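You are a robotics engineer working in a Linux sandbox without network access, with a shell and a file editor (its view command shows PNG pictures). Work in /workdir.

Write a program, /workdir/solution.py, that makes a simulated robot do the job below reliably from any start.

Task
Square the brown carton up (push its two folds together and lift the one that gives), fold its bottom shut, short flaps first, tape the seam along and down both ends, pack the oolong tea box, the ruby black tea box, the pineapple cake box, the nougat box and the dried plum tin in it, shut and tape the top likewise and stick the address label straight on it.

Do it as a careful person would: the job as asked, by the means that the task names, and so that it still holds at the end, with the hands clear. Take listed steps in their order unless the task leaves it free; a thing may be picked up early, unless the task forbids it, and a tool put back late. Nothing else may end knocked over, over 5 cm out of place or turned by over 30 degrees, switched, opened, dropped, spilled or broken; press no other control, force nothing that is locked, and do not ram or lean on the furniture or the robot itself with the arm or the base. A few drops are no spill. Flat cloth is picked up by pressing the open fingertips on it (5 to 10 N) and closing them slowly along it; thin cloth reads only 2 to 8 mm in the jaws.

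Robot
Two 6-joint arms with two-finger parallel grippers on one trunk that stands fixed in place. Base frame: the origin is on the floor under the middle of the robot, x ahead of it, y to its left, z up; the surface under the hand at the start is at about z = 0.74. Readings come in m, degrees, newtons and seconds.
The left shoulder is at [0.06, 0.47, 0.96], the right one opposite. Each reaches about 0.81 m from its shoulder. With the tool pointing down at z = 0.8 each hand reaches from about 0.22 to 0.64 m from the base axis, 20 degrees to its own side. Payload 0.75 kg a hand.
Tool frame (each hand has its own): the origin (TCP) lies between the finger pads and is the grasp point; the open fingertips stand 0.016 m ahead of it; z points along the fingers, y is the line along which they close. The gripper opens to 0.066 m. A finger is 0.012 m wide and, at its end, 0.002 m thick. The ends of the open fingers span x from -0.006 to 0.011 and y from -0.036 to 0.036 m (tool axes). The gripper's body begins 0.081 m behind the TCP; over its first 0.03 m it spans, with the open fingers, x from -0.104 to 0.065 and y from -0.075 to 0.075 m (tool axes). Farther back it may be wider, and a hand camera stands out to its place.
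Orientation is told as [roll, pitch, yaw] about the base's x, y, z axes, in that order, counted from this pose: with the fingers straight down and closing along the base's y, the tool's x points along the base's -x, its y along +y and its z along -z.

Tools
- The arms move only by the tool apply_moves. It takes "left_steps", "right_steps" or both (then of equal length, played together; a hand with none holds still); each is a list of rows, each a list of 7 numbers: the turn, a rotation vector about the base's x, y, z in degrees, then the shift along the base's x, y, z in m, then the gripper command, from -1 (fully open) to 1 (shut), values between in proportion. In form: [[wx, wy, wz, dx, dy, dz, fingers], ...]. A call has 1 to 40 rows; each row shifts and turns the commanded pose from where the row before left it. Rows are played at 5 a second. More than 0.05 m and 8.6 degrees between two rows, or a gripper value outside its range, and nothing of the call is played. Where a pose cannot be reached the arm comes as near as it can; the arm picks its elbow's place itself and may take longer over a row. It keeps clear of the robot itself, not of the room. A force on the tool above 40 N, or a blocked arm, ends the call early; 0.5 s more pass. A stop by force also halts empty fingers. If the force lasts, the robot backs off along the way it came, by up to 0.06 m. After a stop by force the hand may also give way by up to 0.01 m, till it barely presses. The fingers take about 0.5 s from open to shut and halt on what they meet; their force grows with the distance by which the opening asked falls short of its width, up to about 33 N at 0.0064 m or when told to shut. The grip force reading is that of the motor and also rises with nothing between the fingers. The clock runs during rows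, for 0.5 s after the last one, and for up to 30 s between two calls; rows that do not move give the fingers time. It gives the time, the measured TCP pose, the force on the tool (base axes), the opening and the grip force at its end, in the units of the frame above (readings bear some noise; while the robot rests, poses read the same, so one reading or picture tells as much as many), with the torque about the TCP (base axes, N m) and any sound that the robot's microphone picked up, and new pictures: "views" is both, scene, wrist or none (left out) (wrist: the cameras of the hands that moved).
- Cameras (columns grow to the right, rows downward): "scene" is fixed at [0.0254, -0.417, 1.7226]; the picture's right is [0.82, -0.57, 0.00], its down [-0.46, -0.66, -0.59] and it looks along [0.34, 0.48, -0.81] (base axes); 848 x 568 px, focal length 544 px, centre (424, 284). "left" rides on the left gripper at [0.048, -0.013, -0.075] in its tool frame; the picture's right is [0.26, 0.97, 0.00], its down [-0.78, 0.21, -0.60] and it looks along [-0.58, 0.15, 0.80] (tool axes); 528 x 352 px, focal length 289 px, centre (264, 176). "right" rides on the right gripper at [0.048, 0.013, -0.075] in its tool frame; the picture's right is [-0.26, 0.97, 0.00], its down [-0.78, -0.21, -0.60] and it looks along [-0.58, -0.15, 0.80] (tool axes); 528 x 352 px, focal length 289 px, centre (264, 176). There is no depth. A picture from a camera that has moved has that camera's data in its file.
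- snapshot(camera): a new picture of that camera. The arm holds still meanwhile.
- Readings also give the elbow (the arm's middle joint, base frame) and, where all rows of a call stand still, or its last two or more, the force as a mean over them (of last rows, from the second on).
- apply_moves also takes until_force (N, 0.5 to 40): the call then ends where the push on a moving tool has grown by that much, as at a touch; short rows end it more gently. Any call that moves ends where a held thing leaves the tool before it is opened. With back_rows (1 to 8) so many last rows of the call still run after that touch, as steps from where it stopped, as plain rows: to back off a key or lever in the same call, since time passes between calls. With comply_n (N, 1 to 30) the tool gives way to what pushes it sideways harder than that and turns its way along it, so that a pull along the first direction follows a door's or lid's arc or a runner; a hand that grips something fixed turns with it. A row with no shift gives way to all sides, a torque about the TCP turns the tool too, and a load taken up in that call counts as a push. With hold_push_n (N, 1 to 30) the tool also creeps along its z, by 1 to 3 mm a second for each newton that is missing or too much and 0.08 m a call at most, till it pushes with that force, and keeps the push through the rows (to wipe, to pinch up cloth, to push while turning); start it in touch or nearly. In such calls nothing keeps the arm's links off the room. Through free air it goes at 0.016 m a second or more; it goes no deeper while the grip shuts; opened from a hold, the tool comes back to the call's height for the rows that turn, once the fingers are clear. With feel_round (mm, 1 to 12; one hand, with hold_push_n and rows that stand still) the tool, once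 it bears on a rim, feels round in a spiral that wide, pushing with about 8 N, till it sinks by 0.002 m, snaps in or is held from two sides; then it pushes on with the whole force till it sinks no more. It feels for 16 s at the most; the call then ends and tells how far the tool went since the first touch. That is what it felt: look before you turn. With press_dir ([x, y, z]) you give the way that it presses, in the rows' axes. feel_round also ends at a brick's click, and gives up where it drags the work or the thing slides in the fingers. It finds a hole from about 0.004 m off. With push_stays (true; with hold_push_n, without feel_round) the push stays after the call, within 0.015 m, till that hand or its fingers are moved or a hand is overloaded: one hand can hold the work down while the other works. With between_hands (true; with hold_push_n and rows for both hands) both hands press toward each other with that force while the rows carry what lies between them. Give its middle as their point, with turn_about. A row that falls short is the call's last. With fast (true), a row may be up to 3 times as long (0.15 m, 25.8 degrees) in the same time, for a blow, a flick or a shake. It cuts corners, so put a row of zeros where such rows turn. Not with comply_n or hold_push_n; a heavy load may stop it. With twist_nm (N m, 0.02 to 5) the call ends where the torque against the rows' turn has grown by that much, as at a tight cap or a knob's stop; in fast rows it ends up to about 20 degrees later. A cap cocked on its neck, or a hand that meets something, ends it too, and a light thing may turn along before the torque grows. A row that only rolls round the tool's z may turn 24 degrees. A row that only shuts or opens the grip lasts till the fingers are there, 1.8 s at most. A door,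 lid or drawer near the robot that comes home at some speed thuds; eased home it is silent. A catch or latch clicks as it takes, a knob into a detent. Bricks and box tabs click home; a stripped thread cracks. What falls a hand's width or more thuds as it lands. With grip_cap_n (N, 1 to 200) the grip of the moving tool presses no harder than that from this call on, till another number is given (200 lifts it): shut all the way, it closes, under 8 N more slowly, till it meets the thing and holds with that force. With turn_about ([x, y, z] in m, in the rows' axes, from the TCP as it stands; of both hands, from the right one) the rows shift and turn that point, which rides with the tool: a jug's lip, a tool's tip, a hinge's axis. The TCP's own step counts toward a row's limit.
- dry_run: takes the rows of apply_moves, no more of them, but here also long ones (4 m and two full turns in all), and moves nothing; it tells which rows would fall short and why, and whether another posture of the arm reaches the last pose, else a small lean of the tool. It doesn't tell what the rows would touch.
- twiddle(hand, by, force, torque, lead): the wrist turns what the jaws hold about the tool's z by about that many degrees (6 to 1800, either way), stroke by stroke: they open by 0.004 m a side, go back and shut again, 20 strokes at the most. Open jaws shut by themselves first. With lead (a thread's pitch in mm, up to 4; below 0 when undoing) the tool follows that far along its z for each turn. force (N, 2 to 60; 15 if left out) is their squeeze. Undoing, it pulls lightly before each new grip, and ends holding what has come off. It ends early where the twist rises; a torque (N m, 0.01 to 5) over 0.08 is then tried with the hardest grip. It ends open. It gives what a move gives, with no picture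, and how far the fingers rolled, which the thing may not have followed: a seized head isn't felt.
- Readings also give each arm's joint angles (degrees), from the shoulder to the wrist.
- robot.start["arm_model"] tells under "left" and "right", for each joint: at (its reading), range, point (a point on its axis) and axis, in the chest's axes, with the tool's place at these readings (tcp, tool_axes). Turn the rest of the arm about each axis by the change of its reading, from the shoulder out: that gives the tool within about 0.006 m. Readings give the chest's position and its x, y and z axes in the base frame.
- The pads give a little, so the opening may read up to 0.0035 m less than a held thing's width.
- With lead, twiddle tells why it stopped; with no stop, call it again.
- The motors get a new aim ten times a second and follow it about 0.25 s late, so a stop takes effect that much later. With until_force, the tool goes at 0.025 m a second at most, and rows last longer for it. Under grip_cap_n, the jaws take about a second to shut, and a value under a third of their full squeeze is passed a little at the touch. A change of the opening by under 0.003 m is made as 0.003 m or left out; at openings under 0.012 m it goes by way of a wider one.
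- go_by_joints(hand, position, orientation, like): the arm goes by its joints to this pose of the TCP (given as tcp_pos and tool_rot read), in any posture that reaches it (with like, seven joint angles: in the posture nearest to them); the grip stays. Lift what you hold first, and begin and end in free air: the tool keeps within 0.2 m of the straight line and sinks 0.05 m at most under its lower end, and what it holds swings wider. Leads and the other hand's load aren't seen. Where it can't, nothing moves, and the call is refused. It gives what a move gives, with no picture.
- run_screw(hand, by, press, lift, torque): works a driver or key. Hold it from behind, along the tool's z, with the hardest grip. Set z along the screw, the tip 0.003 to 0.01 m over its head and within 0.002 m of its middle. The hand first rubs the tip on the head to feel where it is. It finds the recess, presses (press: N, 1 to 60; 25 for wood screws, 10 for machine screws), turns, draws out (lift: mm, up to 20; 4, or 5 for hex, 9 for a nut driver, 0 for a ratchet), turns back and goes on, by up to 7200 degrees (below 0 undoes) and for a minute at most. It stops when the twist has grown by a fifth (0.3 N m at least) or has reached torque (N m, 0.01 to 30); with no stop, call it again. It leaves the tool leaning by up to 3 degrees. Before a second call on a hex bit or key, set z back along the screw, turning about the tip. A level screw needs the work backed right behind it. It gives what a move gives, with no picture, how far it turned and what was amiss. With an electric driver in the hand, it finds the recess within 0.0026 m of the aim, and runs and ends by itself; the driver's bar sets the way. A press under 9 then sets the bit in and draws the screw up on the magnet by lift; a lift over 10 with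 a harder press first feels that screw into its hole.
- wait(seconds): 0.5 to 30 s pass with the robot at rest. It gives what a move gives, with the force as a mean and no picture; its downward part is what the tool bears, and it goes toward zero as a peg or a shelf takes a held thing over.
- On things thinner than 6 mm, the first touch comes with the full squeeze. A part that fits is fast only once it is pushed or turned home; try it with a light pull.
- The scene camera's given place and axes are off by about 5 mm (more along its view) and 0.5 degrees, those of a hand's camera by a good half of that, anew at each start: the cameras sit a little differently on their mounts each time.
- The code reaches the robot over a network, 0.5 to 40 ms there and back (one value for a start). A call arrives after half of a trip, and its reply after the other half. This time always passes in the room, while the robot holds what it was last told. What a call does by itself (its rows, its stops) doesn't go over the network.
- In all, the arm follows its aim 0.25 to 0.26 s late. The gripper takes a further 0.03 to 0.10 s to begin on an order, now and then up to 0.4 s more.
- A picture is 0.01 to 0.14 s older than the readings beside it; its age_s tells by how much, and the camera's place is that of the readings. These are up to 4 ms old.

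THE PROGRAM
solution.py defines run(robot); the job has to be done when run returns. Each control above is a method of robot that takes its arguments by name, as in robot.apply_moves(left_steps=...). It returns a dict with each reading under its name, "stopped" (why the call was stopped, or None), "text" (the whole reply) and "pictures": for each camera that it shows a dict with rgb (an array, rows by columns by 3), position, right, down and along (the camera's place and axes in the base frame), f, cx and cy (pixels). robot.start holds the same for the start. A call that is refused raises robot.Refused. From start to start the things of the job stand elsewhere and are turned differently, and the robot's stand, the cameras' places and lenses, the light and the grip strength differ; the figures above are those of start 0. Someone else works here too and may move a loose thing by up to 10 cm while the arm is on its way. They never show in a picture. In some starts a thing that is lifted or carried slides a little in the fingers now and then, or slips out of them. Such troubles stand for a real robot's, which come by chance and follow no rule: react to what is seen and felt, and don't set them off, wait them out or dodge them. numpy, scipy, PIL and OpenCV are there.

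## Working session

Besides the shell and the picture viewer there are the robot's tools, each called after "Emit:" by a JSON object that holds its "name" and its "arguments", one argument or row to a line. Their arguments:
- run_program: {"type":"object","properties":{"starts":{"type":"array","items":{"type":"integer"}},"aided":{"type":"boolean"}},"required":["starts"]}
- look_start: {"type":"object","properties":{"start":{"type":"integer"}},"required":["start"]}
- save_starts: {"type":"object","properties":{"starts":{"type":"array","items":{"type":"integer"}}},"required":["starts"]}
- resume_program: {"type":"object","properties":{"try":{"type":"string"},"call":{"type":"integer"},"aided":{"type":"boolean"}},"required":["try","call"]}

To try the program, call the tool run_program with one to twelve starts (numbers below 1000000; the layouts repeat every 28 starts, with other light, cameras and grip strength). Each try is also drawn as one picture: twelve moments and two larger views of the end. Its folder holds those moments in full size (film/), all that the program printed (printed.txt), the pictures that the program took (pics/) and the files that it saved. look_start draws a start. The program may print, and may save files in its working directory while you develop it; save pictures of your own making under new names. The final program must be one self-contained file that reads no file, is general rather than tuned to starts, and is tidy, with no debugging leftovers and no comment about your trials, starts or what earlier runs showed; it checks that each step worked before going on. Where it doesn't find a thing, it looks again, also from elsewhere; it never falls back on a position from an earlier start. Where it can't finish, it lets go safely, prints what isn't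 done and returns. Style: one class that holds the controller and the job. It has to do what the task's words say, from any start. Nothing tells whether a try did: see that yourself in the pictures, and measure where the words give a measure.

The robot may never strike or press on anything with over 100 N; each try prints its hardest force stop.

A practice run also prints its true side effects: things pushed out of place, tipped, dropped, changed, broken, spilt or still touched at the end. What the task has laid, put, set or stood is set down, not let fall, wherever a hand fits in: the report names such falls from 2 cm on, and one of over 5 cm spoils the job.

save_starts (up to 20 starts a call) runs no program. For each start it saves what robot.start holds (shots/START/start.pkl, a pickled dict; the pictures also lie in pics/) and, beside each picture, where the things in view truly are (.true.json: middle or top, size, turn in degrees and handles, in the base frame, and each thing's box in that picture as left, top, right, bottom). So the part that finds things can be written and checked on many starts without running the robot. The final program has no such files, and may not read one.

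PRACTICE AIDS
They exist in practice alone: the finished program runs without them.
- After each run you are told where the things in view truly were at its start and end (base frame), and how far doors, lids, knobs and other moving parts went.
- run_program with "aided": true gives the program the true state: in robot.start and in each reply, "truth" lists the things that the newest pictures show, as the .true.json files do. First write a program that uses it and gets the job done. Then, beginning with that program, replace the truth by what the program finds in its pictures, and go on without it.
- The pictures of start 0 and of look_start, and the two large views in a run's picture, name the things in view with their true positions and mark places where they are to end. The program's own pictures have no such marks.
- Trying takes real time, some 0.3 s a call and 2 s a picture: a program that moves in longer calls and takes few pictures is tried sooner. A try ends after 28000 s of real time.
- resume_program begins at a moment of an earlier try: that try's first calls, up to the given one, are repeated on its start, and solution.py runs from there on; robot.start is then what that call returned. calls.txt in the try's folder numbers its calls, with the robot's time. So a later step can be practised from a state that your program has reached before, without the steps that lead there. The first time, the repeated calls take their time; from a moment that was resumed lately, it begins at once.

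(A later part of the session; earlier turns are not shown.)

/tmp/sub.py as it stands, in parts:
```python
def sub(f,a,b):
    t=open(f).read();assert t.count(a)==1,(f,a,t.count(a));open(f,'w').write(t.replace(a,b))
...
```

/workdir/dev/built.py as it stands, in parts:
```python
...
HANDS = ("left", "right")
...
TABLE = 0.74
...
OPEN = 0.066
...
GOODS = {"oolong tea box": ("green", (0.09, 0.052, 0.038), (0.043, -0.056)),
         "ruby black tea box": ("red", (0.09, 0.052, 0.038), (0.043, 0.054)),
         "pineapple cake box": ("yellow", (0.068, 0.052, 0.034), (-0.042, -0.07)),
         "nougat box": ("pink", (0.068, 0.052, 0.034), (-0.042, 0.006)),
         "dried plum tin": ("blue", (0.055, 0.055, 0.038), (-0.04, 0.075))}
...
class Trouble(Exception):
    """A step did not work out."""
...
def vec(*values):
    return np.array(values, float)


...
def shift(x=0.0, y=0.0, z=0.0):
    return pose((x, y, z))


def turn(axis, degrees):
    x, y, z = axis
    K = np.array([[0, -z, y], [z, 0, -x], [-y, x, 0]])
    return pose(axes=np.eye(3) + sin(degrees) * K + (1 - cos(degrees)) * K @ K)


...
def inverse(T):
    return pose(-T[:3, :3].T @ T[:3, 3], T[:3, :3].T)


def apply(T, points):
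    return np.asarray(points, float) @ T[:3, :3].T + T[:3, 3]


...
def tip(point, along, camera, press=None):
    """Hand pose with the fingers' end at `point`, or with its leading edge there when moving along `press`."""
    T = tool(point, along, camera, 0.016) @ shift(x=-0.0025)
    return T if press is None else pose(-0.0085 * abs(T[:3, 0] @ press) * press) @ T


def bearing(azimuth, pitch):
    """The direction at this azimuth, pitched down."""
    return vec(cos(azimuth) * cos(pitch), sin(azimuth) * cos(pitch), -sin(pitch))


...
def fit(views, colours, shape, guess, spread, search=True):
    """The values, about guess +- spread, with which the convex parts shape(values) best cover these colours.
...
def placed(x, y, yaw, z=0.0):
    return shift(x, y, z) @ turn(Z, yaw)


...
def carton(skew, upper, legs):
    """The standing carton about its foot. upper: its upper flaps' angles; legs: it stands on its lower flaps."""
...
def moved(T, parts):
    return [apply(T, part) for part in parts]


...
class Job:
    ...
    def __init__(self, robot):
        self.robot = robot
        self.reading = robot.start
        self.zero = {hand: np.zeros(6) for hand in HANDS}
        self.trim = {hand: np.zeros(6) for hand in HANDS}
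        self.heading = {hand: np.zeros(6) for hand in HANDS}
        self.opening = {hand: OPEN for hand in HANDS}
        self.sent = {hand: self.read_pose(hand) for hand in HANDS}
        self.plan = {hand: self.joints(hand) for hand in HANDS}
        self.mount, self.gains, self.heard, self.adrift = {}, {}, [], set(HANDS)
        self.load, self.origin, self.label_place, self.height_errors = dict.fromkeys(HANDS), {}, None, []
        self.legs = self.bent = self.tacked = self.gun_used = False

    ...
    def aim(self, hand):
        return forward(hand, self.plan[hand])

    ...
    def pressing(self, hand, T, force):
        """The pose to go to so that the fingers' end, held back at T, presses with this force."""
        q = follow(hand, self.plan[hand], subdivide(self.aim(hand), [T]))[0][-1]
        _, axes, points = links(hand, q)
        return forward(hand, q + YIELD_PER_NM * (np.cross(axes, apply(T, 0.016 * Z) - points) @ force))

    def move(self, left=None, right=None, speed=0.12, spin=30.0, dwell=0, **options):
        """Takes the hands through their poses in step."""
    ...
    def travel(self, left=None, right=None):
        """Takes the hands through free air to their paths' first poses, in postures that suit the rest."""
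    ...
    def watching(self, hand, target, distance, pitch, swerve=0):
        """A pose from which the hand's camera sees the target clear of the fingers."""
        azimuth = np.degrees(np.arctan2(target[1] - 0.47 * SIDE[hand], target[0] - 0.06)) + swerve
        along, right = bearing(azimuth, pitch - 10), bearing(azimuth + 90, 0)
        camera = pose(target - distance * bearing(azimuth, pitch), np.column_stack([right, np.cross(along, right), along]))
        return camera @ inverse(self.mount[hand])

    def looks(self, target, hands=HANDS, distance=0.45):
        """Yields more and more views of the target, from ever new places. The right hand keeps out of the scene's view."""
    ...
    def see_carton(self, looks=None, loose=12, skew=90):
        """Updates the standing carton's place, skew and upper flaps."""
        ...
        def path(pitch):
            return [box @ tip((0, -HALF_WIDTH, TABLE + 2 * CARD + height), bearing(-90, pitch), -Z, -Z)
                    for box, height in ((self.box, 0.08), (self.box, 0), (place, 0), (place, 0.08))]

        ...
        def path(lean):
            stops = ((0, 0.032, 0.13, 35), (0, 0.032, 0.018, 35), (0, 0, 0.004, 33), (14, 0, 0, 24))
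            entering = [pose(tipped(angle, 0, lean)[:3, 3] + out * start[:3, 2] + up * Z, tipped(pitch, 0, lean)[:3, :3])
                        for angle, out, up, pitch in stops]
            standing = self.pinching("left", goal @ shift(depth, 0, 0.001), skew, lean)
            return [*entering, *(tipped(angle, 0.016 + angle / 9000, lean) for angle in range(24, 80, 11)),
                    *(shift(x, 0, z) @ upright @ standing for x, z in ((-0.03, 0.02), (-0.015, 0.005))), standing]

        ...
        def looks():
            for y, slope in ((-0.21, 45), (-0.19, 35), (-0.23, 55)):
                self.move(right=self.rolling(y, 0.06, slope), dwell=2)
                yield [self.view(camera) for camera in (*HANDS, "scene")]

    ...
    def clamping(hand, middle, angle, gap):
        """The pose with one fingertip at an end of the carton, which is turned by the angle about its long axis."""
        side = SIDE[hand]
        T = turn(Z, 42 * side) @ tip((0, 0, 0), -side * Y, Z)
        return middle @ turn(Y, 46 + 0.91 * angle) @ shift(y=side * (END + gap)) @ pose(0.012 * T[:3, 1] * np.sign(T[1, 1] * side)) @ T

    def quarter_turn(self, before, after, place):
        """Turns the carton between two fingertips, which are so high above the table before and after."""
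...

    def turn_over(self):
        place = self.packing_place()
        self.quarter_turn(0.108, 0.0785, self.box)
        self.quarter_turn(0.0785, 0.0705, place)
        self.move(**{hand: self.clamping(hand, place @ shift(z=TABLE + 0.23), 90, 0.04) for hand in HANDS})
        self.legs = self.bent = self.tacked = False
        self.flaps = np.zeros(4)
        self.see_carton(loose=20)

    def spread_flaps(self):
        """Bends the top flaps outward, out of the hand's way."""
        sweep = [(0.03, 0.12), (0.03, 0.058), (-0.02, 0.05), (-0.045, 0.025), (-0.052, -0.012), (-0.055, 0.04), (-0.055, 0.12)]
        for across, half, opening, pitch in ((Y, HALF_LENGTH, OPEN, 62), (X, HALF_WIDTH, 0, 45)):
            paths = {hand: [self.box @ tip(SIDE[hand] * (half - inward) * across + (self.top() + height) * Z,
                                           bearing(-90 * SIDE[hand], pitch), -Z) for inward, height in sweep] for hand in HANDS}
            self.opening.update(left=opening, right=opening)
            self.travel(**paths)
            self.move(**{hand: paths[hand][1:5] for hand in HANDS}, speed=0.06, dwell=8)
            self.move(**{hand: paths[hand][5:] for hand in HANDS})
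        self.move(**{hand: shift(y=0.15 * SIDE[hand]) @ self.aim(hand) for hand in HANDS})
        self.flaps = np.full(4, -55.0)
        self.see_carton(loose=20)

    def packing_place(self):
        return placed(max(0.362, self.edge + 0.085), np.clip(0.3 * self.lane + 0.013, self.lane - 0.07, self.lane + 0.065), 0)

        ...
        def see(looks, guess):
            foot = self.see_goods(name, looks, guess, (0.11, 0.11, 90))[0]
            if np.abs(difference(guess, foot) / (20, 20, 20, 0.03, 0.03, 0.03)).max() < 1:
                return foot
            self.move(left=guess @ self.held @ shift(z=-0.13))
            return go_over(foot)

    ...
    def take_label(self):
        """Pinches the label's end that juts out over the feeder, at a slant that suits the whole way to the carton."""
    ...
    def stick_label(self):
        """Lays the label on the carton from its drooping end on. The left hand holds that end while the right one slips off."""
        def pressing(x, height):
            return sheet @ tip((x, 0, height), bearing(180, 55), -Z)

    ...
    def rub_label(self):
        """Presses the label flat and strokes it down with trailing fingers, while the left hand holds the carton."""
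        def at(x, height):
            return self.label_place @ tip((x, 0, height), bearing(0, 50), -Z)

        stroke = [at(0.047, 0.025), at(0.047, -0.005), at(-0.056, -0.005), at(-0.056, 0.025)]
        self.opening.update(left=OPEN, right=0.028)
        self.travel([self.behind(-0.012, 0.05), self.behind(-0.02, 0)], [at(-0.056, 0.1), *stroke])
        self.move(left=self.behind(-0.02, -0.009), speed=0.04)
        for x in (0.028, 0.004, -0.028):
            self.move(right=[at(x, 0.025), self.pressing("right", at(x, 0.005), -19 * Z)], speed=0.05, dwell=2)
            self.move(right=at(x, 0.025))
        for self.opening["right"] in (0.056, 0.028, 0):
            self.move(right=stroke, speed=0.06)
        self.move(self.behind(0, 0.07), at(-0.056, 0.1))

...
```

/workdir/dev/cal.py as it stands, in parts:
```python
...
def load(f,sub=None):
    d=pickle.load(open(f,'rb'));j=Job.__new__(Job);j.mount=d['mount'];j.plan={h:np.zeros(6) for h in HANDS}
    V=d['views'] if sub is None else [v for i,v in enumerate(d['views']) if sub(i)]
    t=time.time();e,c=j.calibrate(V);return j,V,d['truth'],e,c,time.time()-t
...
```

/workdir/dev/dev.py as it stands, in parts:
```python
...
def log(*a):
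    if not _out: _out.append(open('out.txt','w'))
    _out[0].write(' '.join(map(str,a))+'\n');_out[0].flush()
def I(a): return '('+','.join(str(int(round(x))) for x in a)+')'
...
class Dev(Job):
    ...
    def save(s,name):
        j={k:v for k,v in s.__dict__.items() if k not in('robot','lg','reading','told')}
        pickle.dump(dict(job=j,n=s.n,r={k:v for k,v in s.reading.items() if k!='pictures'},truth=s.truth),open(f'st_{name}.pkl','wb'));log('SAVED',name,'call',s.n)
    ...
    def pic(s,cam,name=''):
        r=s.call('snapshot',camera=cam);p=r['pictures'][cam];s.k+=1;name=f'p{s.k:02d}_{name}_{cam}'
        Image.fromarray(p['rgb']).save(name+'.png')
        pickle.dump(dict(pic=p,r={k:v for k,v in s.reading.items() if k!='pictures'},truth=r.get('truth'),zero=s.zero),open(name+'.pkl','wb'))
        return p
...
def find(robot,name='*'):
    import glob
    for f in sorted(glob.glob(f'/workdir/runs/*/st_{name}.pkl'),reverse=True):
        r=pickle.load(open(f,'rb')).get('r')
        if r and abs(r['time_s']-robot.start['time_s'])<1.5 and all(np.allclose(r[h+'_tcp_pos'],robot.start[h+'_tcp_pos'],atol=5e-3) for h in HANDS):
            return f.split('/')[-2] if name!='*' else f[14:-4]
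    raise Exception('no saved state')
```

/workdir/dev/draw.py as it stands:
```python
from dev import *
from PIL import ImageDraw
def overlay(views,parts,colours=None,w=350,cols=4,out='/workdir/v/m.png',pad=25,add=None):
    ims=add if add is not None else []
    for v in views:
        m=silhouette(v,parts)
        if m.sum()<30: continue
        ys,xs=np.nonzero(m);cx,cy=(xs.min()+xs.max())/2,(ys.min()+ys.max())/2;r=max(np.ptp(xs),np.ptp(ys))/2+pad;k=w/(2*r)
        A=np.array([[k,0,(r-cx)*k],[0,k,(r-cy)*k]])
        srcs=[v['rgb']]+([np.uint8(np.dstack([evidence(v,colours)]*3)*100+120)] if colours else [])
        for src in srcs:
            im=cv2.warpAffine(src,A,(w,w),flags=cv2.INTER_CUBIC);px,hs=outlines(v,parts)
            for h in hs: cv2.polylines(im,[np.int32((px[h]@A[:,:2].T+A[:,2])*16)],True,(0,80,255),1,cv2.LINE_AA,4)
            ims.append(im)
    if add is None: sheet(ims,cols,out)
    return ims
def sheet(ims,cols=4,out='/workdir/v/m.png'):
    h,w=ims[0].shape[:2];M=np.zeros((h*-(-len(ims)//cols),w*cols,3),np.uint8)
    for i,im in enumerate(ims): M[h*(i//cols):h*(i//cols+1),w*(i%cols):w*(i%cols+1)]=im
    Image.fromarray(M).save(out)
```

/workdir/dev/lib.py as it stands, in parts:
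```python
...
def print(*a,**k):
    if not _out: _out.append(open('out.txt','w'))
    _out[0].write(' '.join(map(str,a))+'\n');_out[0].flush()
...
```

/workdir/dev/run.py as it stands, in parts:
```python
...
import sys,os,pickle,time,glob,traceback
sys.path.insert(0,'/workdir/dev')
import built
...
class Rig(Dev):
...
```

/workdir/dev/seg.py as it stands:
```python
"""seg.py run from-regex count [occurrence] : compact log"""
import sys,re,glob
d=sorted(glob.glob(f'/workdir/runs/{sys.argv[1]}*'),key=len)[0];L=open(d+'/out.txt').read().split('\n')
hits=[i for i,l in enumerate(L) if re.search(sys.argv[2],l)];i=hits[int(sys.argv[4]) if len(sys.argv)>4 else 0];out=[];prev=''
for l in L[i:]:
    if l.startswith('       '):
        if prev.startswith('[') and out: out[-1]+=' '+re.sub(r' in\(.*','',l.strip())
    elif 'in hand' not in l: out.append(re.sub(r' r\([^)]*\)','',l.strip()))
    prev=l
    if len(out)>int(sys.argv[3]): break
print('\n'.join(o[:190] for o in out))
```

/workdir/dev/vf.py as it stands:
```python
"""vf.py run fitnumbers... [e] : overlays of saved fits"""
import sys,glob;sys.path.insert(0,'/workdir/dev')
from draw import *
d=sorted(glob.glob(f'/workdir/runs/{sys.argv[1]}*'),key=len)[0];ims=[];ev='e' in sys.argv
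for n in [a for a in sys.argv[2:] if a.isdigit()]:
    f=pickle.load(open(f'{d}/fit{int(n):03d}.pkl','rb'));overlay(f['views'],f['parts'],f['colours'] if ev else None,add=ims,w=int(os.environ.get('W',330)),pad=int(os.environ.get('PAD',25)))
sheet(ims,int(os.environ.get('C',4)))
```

```bash
cd /workdir; cat > /tmp/e4.py <<'E'
import sys;sys.path.insert(0,'/workdir/dev')
from sub import *
f='src/f_pack.py'
s=open(f).read()
a=s.index('    def turn_over(self):');b=s.index('    def spread_flaps')
s=s[:a]+'''    def lies_on_side(self):
        """Finds the carton that is being turned over, and whether it lies on its side rather than stands."""
        def fitted(angle, height):
            return fit(views, ["card"], lambda p: moved(placed(*p, TABLE + height) @ turn(Y, angle) @ shift(z=-0.108), shut),
                       (*self.box[:2, 3], 0), (0.06, 0.06, 20))

        shut, views = carton(90, [90] * 4, True), next(self.looks(apply(self.box, (TABLE + 0.1) * Z)))
        (upright, standing, _), (sideways, on_side, _) = fitted(0, 0.108), fitted(90, 0.0785)
        if max(standing, on_side) < 0.35:
            raise Trouble("the carton is not to be seen")
        self.box = placed(*(sideways if on_side > standing else upright))
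        return on_side > standing

    def turn_over(self):
        """Turns the carton over in two quarter turns. Takes up where an earlier go left off."""
        on_side, place = self.turning and self.lies_on_side(), self.packing_place()
        self.turning = True
        if self.legs and not on_side:
            self.quarter_turn(0.108, 0.0785, self.box)
        if self.legs or on_side:
            self.legs = self.bent = self.tacked = False
            self.quarter_turn(0.0785, 0.0705, place)
            self.move(**{hand: self.clamping(hand, place @ shift(z=TABLE + 0.23), 90, 0.04) for hand in HANDS})
        self.flaps = np.zeros(4)
        self.see_carton(loose=20)

'''+s[b:]
open(f,'w').write(s)
sub('src/c_ctl.py','self.legs = self.bent = self.tacked = self.gun_used = False','self.legs = self.bent = self.tacked = self.turning = self.gun_used = False')
sub(f,'''        for x in (0.028, 0.004, -0.028):
            self.move(right=[at(x, 0.025), self.pressing("right", at(x, 0.005), -19 * Z)], speed=0.05, dwell=2)
            self.move(right=at(x, 0.025))
''','')
E
python3 /tmp/e4.py; ./build.sh; cat > /tmp/t1.py <<'E'
import sys,pickle;sys.path.insert(0,'/workdir/dev')
from built import *
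shut=carton(90,[90]*4,True)
for r,n in ((178,46),(176,34),(190,34),(173,46),(194,36)):
    views=pickle.load(open(f'runs/108_start{r}/fit{n:03d}.pkl','rb'))['views']
    print(r,[(np.round(p,3),round(q,2)) for p,q,_ in (fit(views,['card'],lambda p:moved(placed(*p,TABLE+h)@turn(Y,a)@shift(z=-.108),shut),(.365,.02,0),(.06,.06,20)) for a,h in ((0,.108),(90,.0785)))])
E
python3 /tmp/t1.py
cat > solution.py <<'E'
import sys; sys.path.insert(0,'/workdir/dev')
from run import *
def side(b,tag):
    for h in HANDS:
        try:
            b.opening[h]=OPEN
            b.travel(**{h:[b.watching(h,b.label_place[:3,3],0.2,24)]});b.pic(h,tag);b.see(tag)
            b.move(**{h:shift(z=.08)@b.aim(h)})
        except Trouble as e: log('side',e)
def run(robot):
    b=Rig(robot,find(robot));b.verbose=2
    b.take_label();b.stick_label();b.see('laid');side(b,'laid')
    b.rub_label();b.see('rubbed');side(b,'rubbed')
    at=lambda x,h:b.label_place @ tip((x, 0, h), bearing(0, 50), -Z)
    b.opening['right']=0.028;b.travel(right=[at(0,.1),at(0,0)])
    for x in (0.045,0.02,0,-0.02,-0.045):
        b.move(right=[at(x,.025),at(x,-.018)],speed=.05,dwell=3);b.move(right=at(x,.025));b.see(f'dab{x}')
    b.move(right=at(x,.1));side(b,'dabbed')
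E
```

```text
178 [(array([0.289, 0.023, 2.907]), np.float64(0.21)), (array([ 0.304,  0.015, -0.592]), np.float64(0.71))]
176 [(array([0.368, 0.039, 2.82 ]), np.float64(0.64)), (array([ 0.389,  0.024, 10.665]), np.float64(0.29))]
190 [(array([0.376, 0.04 , 2.303]), np.float64(0.66)), (array([0.405, 0.041, 3.343]), np.float64(0.25))]
173 [(array([0.367, 0.023, 0.077]), np.float64(0.66)), (array([ 0.392,  0.018, -1.417]), np.float64(0.25))]
194 [(array([0.368, 0.06 , 2.051]), np.float64(0.46)), (array([0.39 , 0.045, 8.247]), np.float64(0.27))]
```

Emit:
{"name": "resume_program", "arguments": {
  "try": "108_start190",
  "call": 713,
  "aided": true
}}

```text
start 190: the program crashed; ended at 1002 s after 7 calls; force stops 1, the hardest at 76 N; side effects: none; picture: runs/109_start190/film.png
truly, at the start (base frame, m): brown carton middle [0.47, 0.155, 0.742], turned -90.0 degrees; oolong tea box middle [0.557, 0.474, 0.766], turned -94.0 degrees; brown carton inside top [0.425, 0.155, 0.818], turned -90.0 degrees; ruby black tea box middle [0.551, 0.38, 0.766], turned -94.0 degrees; pineapple cake box middle [0.444, 0.482, 0.764], turned -94.0 degrees; nougat box middle [0.438, 0.388, 0.764], turned -94.0 degrees; dried plum tin middle [0.344, 0.441, 0.766], turned -94.0 degrees; address label middle [0.453, -0.374, 0.815], turned -96.0 degrees; brown carton back bottom flap middle [0.381, 0.005, 0.751], turned to 0.0 degrees (shut 90.0, open 0.0); brown carton right bottom flap middle [0.385, -0.03, 0.744], turned to -0.0 degrees (shut 90.0, open 0.0); brown carton front bottom flap middle [0.381, 0.155, 0.742], turned to 0.0 degrees (shut 90.0, open 0.0); brown carton back wall middle [0.47, 0.005, 0.751], turned to 178.0 degrees (shut 90.0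, open 0.0); brown carton left bottom flap middle [0.385, 0.19, 0.748], turned to 0.0 degrees (shut 90.0, open 0.0); brown carton right wall middle [0.47, -0.03, 0.744], turned to 2.0 degrees (shut 90.0, open 0.0); brown carton left wall middle [0.47, 0.19, 0.748], turned to 2.0 degrees (shut 90.0, open 0.0); brown carton back top flap middle [0.559, 0.005, 0.751], turned to 0.0 degrees (shut 90.0, open 0.0)
truly, at the end (base frame, m): brown carton middle [0.349, -0.17, 0.792], turned -98.0 degrees; oolong tea box middle [0.307, -0.214, 0.766], turned 173.0 degrees; ruby black tea box middle [0.328, -0.103, 0.766], turned -6.0 degrees; pineapple cake box middle [0.223, -0.217, 0.764], turned 171.0 degrees; nougat box middle [0.236, -0.148, 0.762], turned 169.0 degrees; dried plum tin middle [0.25, -0.077, 0.766], turned -48.0 degrees; address label middle [0.453, -0.374, 0.815], turned -96.0 degrees; brown carton right top flap middle [0.264, -0.23, 0.839], turned to 90.0 degrees (shut 90.0, open 0.0); label feeder middle [0.479, -0.377, 0.777], turned -96.0 degrees; brown carton right wall middle [0.258, -0.267, 0.792], turned to 91.9 degrees (shut 90.0, open 0.0); brown carton front top flap middle [0.311, -0.165, 0.843], turned to 90.3 degrees (shut 90.0, open 0.0); red tape gun middle [0.495, -0.19, 0.769], turned 10.0 degrees; brown carton front bottom flap middle [0.311, -0.165, 0.742], turned to 90.0 degrees (shut 90.0, open 0.0); brown carton back top flap middle [0.234, -0.149, 0.851], turned to 77.7 degrees (shut 90.0, open 0.0); brown carton left top flap middle [0.282, -0.084, 0.839], turned to 90.0 degrees (shut 90.0, open 0.0); brown carton back wall middle [0.197, -0.144, 0.792], turned to 88.1 degrees (shut 90.0, open 0.0)
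truly, parts that move: brown carton back bottom flap turns from 90 (shut) to 0 (open) degrees: 0 at the start, -7.6 to 90.3 on the way, 90 at the end; brown carton right bottom flap turns from 90 (shut) to 0 (open) degrees: -0 at the start, -1.5 to 133.4 on the way, 89.7 at the end; brown carton front bottom flap turns from 90 (shut) to 0 (open) degrees: 0 at the start, -0.7 to 90.3 on the way, 90 at the end; brown carton back wall turns from 90 (shut) to 0 (open) degrees: 178 at the start, 45 to 178 on the way, 88.1 at the end; brown carton left bottom flap turns from 90 (shut) to 0 (open) degrees: 0 at the start, -5.7 to 133.7 on the way, 89.7 at the end; brown carton right wall turns from 90 (shut) to 0 (open) degrees: 2 at the start, 2 to 135 on the way, 91.9 at the end; brown carton left wall turns from 90 (shut) to 0 (open) degrees: 2 at the start, 2 to 135 on the way, 91.9 at the end; brown carton back top flap turns from 90 (shut) to 0 (open) degrees: 0 at the start, -107 to 90.3 on the way, 77.7 at the end
Traceback (most recent call last):
  File "solution.py", line 12, in run
    b.take_label();b.stick_label();b.see('laid');side(b,'laid')
    ~~~~~~~~~~~~^^
  File "/workdir/dev/built.py", line 1694, in take_label
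    self.feeder = self.approach(sheet, lambda T: dict(right=self.taking(T, self.slant, pitch)[1]),
                  ~~~~~~~~~~~~~^^^^^^^^^^^^^^^^^^^^^^^^^^^^^^^^^^^^^^^^^^^^^^^^^^^^^^^^^^^^^^^^^^^
  File "/workdir/dev/built.py", line 882, in approach
    self.move(**poses)
    ~~~~~~~~~^^^^^^^^^
  File "/workdir/dev/run.py", line 58, in move
    try: super().move(*a,**k)
         ~~~~~~~~~~~~^^^^^^^^
  File "/workdir/dev/built.py", line 667, in move
    self.play(angles, **options)
    ~~~~~~~~~^^^^^^^^^^^^^^^^^^^
  File "/workdir/dev/built.py", line 698, in play
    raise Trouble(reply["stopped"] or f"the {astray[0]} hand is out of reach")
built.Trouble: stopped in row 4 (right hand): the force on the tool passed its limit at 76 N (the readings are from after the stop); the commanded pose is now the measured one
```

```bash
cd /workdir; ls -la --time-style=full-iso runs/109_start190 | tail -5; grep -h "SAVED closed2" runs/108_start{168,183,171,194}/out.txt; ls runs/106_start156/pics | tail -32 | grep png | tr '\n' ' '; ls runs/108_start190/pics | grep png | tail -12 | tr '\n' ' '
```

```text
-rw-r--r--   1 agent agent    3831 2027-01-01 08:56:36.289637638 +0000 log.txt
-rw-r--r--   1 agent agent     648 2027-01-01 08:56:36.289637638 +0000 out.txt
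drwxr-xr-x   2 agent agent    4096 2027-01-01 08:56:36.260826218 +0000 pics
-rw-r--r--   1 agent agent    1438 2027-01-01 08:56:36.301637639 +0000 printed.txt
-rw-r--r--   1 agent agent     828 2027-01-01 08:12:15.897230880 +0000 solution.py
SAVED closed2 call 711
SAVED closed2 call 709
SAVED closed2 call 779
SAVED closed2 call 830
763_scene.png 764_scene.png 766_scene.png 769_scene.png 771_scene.png 774_scene.png 776_scene.png 780_scene.png 782_scene.png 784_scene.png 786_scene.png 788_scene.png 791_left.png 792_right.png 793_scene.png 794_scene.png 794_scene.png 795_scene.png 797_scene.png 800_scene.png 804_scene.png 806_scene.png 807_scene.png 809_scene.png 812_scene.png 816_scene.png 818_scene.png 819_scene.png 
```

```bash
cd /workdir; ls runs/108_start190/ | grep -v "fit\|taped\|st_" | tr '\n' ' '; python3 - <<'E'
import glob,re,json,numpy as np,cv2
from PIL import Image
rows=[]
for r,c in ((190,(0.361,0.045,0.85)),(194,(0.346,0.062,0.85))):
    L=open(f'runs/108_start{r}/out.txt').read()
    ns=[int(x) for x in re.findall(r'\[(\d+)\] \d+s stick_label',L)]
    fs=sorted(glob.glob(f'runs/108_start{r}/pics/*_scene.png'))
    pick=[min((f for f in fs if int(f.split('/')[-1][:3])>n),default=None) for n in ns[-5:]]
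    print(ns,pick)
    row=[]
    for f in pick:
        J=json.load(open(f[:-3]+'json'));d=np.array(c)-J['position'];z=d@J['along']
        u,v=int(J['cx']+J['f']*(d@J['right'])/z),int(J['cy']+J['f']*(d@J['down'])/z)
        im=np.array(Image.open(f).convert('RGB'))[v-50:v+50,u-55:u+55]
        row.append(cv2.resize(im,None,fx=3,fy=3,interpolation=cv2.INTER_CUBIC))
    rows.append(np.hstack(row))
Image.fromarray(np.vstack(rows)).save('v/lab.png')
E
python3 - <<'E'
import pickle
for r in (190,194):
    import glob
    f=sorted(glob.glob(f'/workdir/runs/108_start{r}/p[0-9]*.pkl'))[-1]
    t=[x for x in pickle.load(open(f,'rb'))['truth'] if 'label' in x['name']];print(f,t)
E
```

```text
calls.txt film film.png log.txt out.txt p01__scene.pkl p01__scene.png p02__scene.pkl p02__scene.png p03__scene.pkl p03__scene.png p04__scene.pkl p04__scene.png pics printed.txt solution.py [739, 742, 746, 748, 751, 753] ['runs/108_start190/pics/746_scene.png', 'runs/108_start190/pics/748_scene.png', 'runs/108_start190/pics/751_scene.png', 'runs/108_start190/pics/753_scene.png', 'runs/108_start190/pics/755_scene.png']
[854, 857, 860, 862, 865, 867] ['runs/108_start194/pics/860_scene.png', 'runs/108_start194/pics/862_scene.png', 'runs/108_start194/pics/864_scene.png', 'runs/108_start194/pics/867_scene.png', 'runs/108_start194/pics/869_scene.png']
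/workdir/runs/108_start190/p04__scene.pkl [{'name': 'address label', 'centre': [0.361, 0.045, 0.849], 'size': [0.076, 0.114, 0.0], 'yaw': 1.0, 'tilt': 9, 'foot_top_z': [0.845, 0.853]}]
/workdir/runs/108_start194/p10__scene.pkl [{'name': 'address label', 'centre': [0.346, 0.063, 0.845], 'size': [0.076, 0.114, 0.0], 'yaw': 3.0, 'tilt': 0, 'foot_top_z': [0.844, 0.846]}, {'name': 'label feeder', 'centre': [0.48, -0.32, 0.777], 'size': [0.12, 0.118, 0.075], 'yaw': -90.0, 'tilt': 0, 'foot_top_z': [0.74, 0.815]}]
```

View /workdir/v/lab.png

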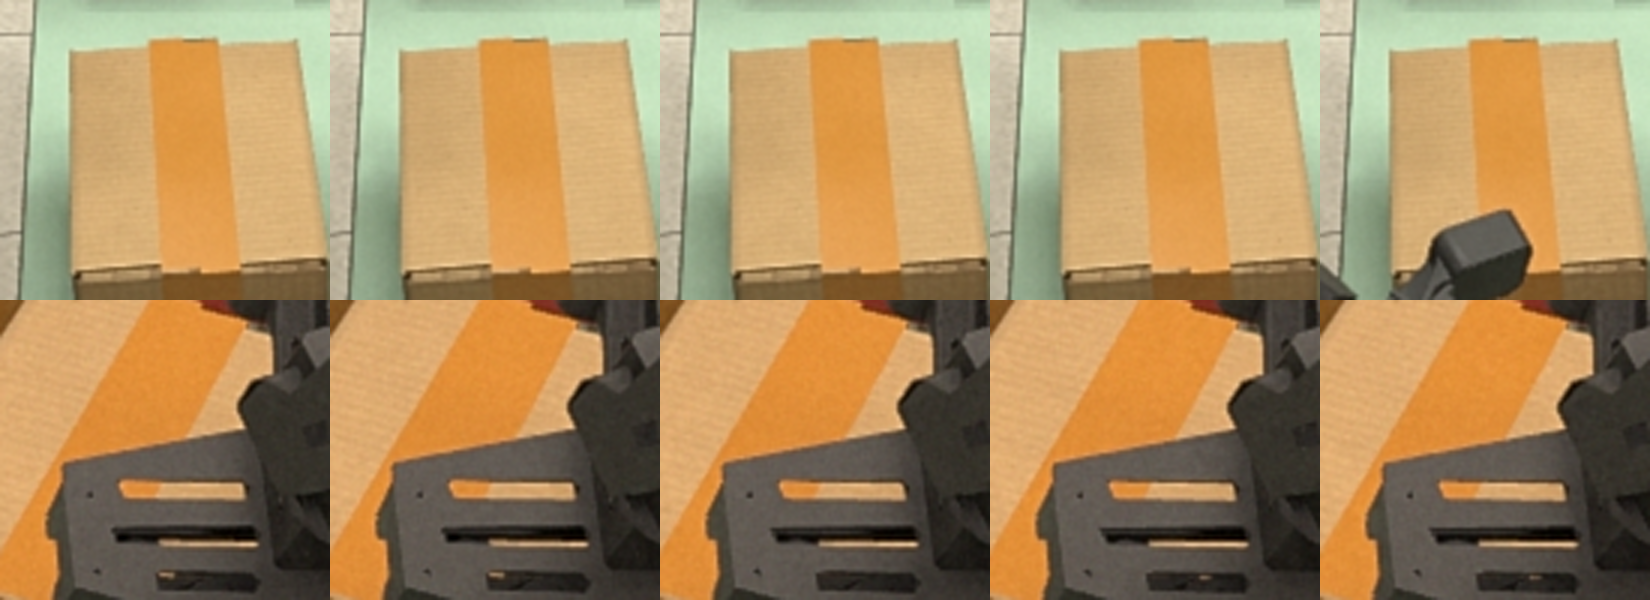

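```bash
cd /workdir; ls runs/108_start190/pics | tail -4 | tr '\n' ' '; tail -3 runs/108_start190/calls.txt | cut -c1-100; python3 - <<'E'
import glob,re,json,numpy as np,cv2
from PIL import Image
rows=[]
for r,c,k in ((190,(0.361,0.045,0.85),(-22,-21,-20,-19,-18,-1)),(168,(0.34,0.04,0.85),(-22,-21,-20,-19,-18,-1))):
    fs=sorted(glob.glob(f'runs/108_start{r}/pics/*_scene.png'));pick=[fs[i] for i in k];print(pick)
    row=[]
    for f in pick:
        J=json.load(open(f[:-3]+'json'));d=np.array(c)-J['position'];z=d@J['along']
        u,v=int(J['cx']+J['f']*(d@J['right'])/z),int(J['cy']+J['f']*(d@J['down'])/z)
        im=np.array(Image.open(f).convert('RGB'))[v-48:v+48,u-42:u+42]
        row.append(cv2.resize(im,None,fx=3.2,fy=3.2,interpolation=cv2.INTER_CUBIC))
    rows.append(np.hstack(row))
Image.fromarray(np.vstack(rows)).save('v/lab.png')
E
```

```text
818_scene.json 818_scene.png 819_scene.json 819_scene.png 795 1104.1 s apply_moves
796 1104.2 s snapshot
797 1104.2 s snapshot
['runs/108_start190/pics/769_scene.png', 'runs/108_start190/pics/771_scene.png', 'runs/108_start190/pics/774_scene.png', 'runs/108_start190/pics/776_scene.png', 'runs/108_start190/pics/780_scene.png', 'runs/108_start190/pics/819_scene.png']
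['runs/108_start168/pics/764_scene.png', 'runs/108_start168/pics/766_scene.png', 'runs/108_start168/pics/769_scene.png', 'runs/108_start168/pics/771_scene.png', 'runs/108_start168/pics/775_scene.png', 'runs/108_start168/pics/814_scene.png']
```

View /workdir/v/lab.png

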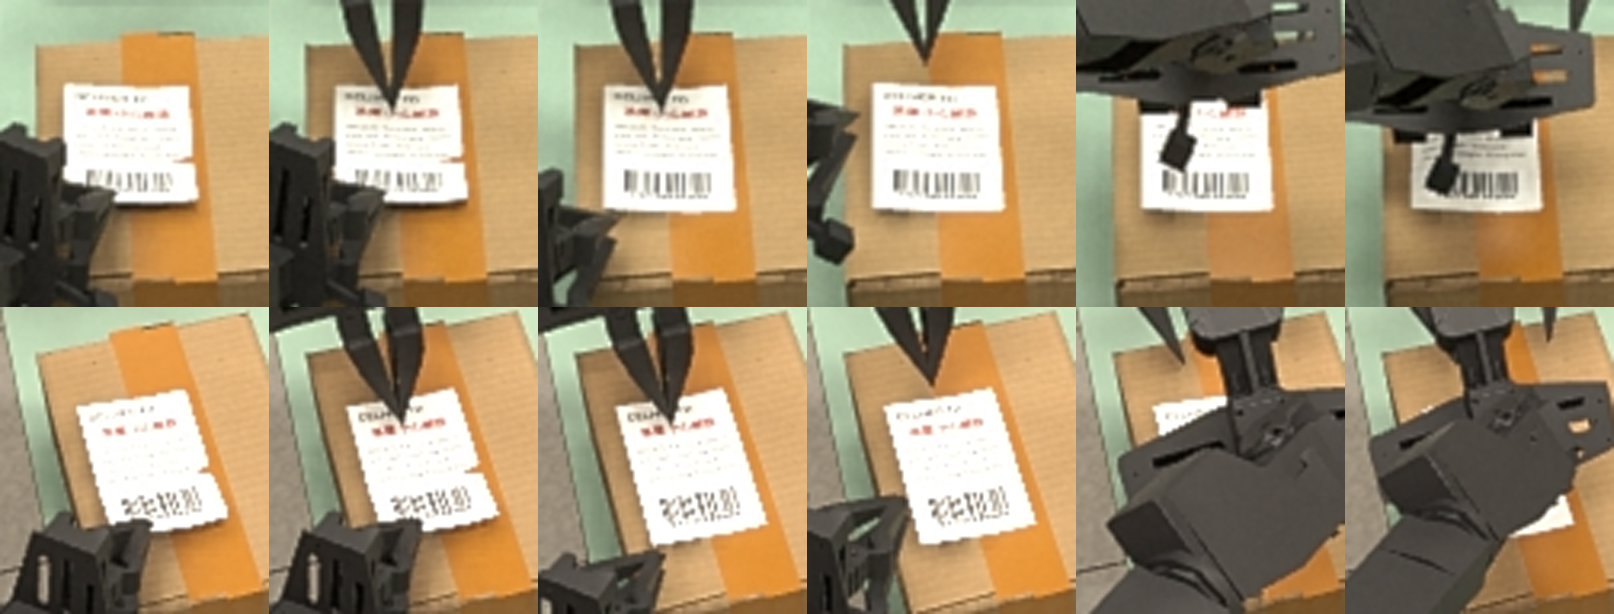

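```bash
cd /workdir; python3 dev/seg.py 108_start180 "SAVED oolong" 24 | cut -c1-150 | tail -18; echo; for r in 168 169 171 173 176 180 183 186 190 194; do echo -n "$r "; grep -E "s set_down" runs/108_start$r/out.txt | sed -E 's/.*,([0-9]+)\) e\([-0-9]+,[-0-9]+,([-0-9]+)\).*/\1:\2/' | awk -F: '$1<830{printf "%s ",$0} $1>940{printf "|"}' | sed 's/|\+/| /g'; echo; done; for r in 168 171 180 190 194; do grep -E "s stick_label r" runs/108_start$r/out.txt | sed -n 3p | cut -c1-90; done
```

```text
-> (605,349,764) -3 guess (604,349,764)
[404] 591s pick l:(593,349,817) e(-1,0,1) F(-6,0,1) w66
[405] 592s descend l:(603,350,789) e(0,1,1) F(-5,1,1) w66
[406] 593s descend l:(606,349,780) e(0,0,2) F(-5,1,2) w66
[408] 598s pick l:(606,350,956) e(0,1,-2) F(1,-1,-2) w51
[409] 602s set_down l:(395,128,967) e(-1,0,2) F(-3,4,-1) w51
[410] 603s set_down l:(393,88,925) e(-2,1,0) F(-2,6,-2) w51
fit52 card n2 (405,35,-1,90,-49,-52,-46,-51) q0.43 sd(0,0,0,0,1,1,1,1)
fit53 card n2 (405,35,-1,90,-49,-52,-46,-51) q0.43 sd(0,0,0,0,1,1,1,1)
fit54 red n1 (90,52,38) (-16,1,-1,0) c0.38 q0.52
-> (395,72,911) 75 guess (400,87,912)
[414] 606s set_down l:(400,100,923) e(1,-2,-3) F(4,-6,-2) w51
[415] 608s set_down l:(417,98,858) e(2,-4,2) F(-3,4,2) w51
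[416] 609s set_down l:(440,101,812) e(0,-3,5) F(-7,6,8) w51
[417] 611s set_down l:(446,99,806) e(7,-5,17) F(-9,9,19) w52
[418] 613s set_down l:(440,110,807) e(0,-2,-1) F(-5,5,0) w52
[419] 614s set_down l:(443,107,805) e(4,-4,15) F(-9,8,18) w52
[420] 616s set_down l:(440,95,805) e(1,-1,-2) F(-4,5,0) w53

168 | 808:0 788:-2 | 807:-1 789:-1 | 803:0 789:3 | 802:0 785:0 | 808:0 790:0 | 
169 | 806:-2 786:-4 | 813:6 807:17 808:1 805:15 808:0 795:5 | 803:0 786:1 | 802:0 784:0 | 808:1 791:2 | 
171 | 806:-1 787:-2 | 806:-1 789:1 | 805:1 788:1 | 804:0 785:-1 | 810:1 792:2 | 
173 | 806:-1 788:-1 | 807:0 790:0 | 803:0 788:2 | 805:1 787:1 | 808:0 792:2 | 
176 | 806:-1 787:-2 | 807:0 790:1 | 808:4 791:5 | 804:1 786:1 | 808:0 790:0 | 
180 | 806:-2 786:-3 | 812:5 806:17 807:-1 805:15 805:-2 801:12 | 804:0 788:3 | 804:2 787:2 | 807:0 791:2 | 
183 | 807:0 789:0 | 807:0 793:3 | 804:1 787:2 | 804:0 785:-1 | 808:1 793:3 | 
186 | 805:-2 786:-2 | 807:1 789:1 | 
190 | 807:0 787:-2 | 808:0 790:1 | 805:1 794:8 | 804:1 789:3 | 812:4 794:4 | 
194 | 805:-1 786:-2 | 807:0 792:3 | 803:-1 785:-1 | 808:0 790:0 | 
[740] 1021s stick_label r:(319,-18,858) e(1,2,5) r(1,0,0) F(-4,-7,6) w0 
[811] 1100s stick_label r:(312,-19,857) e(2,2,4) r(1,0,0) F(-3,-4,5) w0 
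[760] 1035s stick_label r:(347,-16,855) e(2,1,2) r(0,0,0) F(-2,-3,4) w0 
[746] 1030s stick_label r:(341,-15,863) e(2,3,10) r(1,-1,0) F(-6,-6,11) w0 
[860] 1326s stick_label r:(323,5,859) e(0,2,5) r(0,0,0) F(-4,-5,6) w0 
```

```bash
cd /workdir; cat > /tmp/ih.py <<'E'
import sys,glob,re;sys.path.insert(0,'/workdir/dev')
from dev import *
NAME={v[0]:k for k,v in GOODS.items()}
for d in sorted(glob.glob('/workdir/runs/108_*')):
    o=''
    for n,c,t,q in re.findall(r'fit(\d+) (green|red|yellow|pink|blue) n1 .* c(\S+) q(\S+)',open(d+'/out.txt').read()):
        f=pickle.load(open(f'{d}/fit{int(n):03d}.pkl','rb'));T=f['truth'].get(NAME[c]);F=f['frame'];h=GOODS[NAME[c]][1][2]
        tr=apply(inverse(F),vec(*T['centre']))-(0,0,h/2)
        o+=f" {c[0]}{n} est{I(f['p'][:2]*1000)} tr{I(tr[:2]*1000)} q{q}" if np.abs(tr).max()<.05 else f" {c[0]} est{I(f['p'][:2]*1000)} -"
    print(d[-3:],o)
E
python3 /tmp/ih.py; python3 dev/vf.py 108_start180 54 >/dev/null
```

```text
168  g45 est(-9,-2) tr(-8,-2) q0.56 r52 est(1,2) tr(-3,3) q0.48 y59 est(-5,-1) tr(-6,-2) q0.77 p67 est(-6,-2) tr(-6,-3) q0.62 b74 est(2,-1) tr(0,4) q0.58
169  g47 est(-5,-2) tr(-3,-5) q0.70 r54 est(-12,2) tr(-6,4) q0.50 y61 est(-3,0) tr(-2,-5) q0.74 p68 est(-4,-3) tr(-2,-5) q0.68 b75 est(-3,1) tr(-4,4) q0.63
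171  g51 est(-2,1) tr(1,3) q0.52 r58 est(-10,-4) tr(-11,-4) q0.50 y65 est(1,4) tr(1,3) q0.66 p76 est(-2,1) tr(0,3) q0.62 b83 est(-5,-3) tr(-5,-5) q0.57
173  g55 est(-6,1) tr(-5,0) q0.56 r62 est(2,-1) tr(-4,1) q0.50 y69 est(-13,1) tr(-15,0) q0.57 p77 est(-11,2) tr(-7,-1) q0.62 b84 est(0,-1) tr(-5,1) q0.61
175 
176  g43 est(0,0) tr(-1,-1) q0.62 r50 est(-3,-1) tr(-4,1) q0.54 y57 est(-1,2) tr(-2,-2) q0.68 p64 est(-2,1) tr(-2,-1) q0.68 b71 est(-1,0) tr(-1,2) q0.64
178 
180  g47 est(-5,-1) tr(0,-7) q0.61 r54 est(-16,1) tr(-6,5) q0.52 y61 est(-2,1) tr(-1,-7) q0.63 p68 est(-4,-4) tr(-1,-6) q0.64 b75 est(-4,2) tr(-7,6) q0.61
183  g43 est(-6,-1) tr(-4,2) q0.63 r50 est(-1,2) tr(-3,-1) q0.51 y57 est(-6,1) tr(-3,1) q0.70 p64 est(-8,1) tr(-5,1) q0.66 b71 est(0,0) tr(-1,0) q0.64
186  g51 est(-8,2) tr(-3,1) q0.66 r58 est(1,-3) tr(-3,-1) q0.54
190  g43 est(-5,1) tr(-2,-2) q0.66 r50 est(-1,0) tr(-1,2) q0.53 y57 est(-4,1) tr(-3,-1) q0.68 p64 est(-2,1) tr(-1,-1) q0.67 b71 est(-2,0) tr(-5,1) q0.65
194  g45 est(-10,3) tr(-6,7) q0.57 r52 est(-5,-1) tr(-7,-8) q0.47 p123 est(-13,3) tr(-6,9) q0.64 b131 est(2,-2) tr(0,-8) q0.58
```

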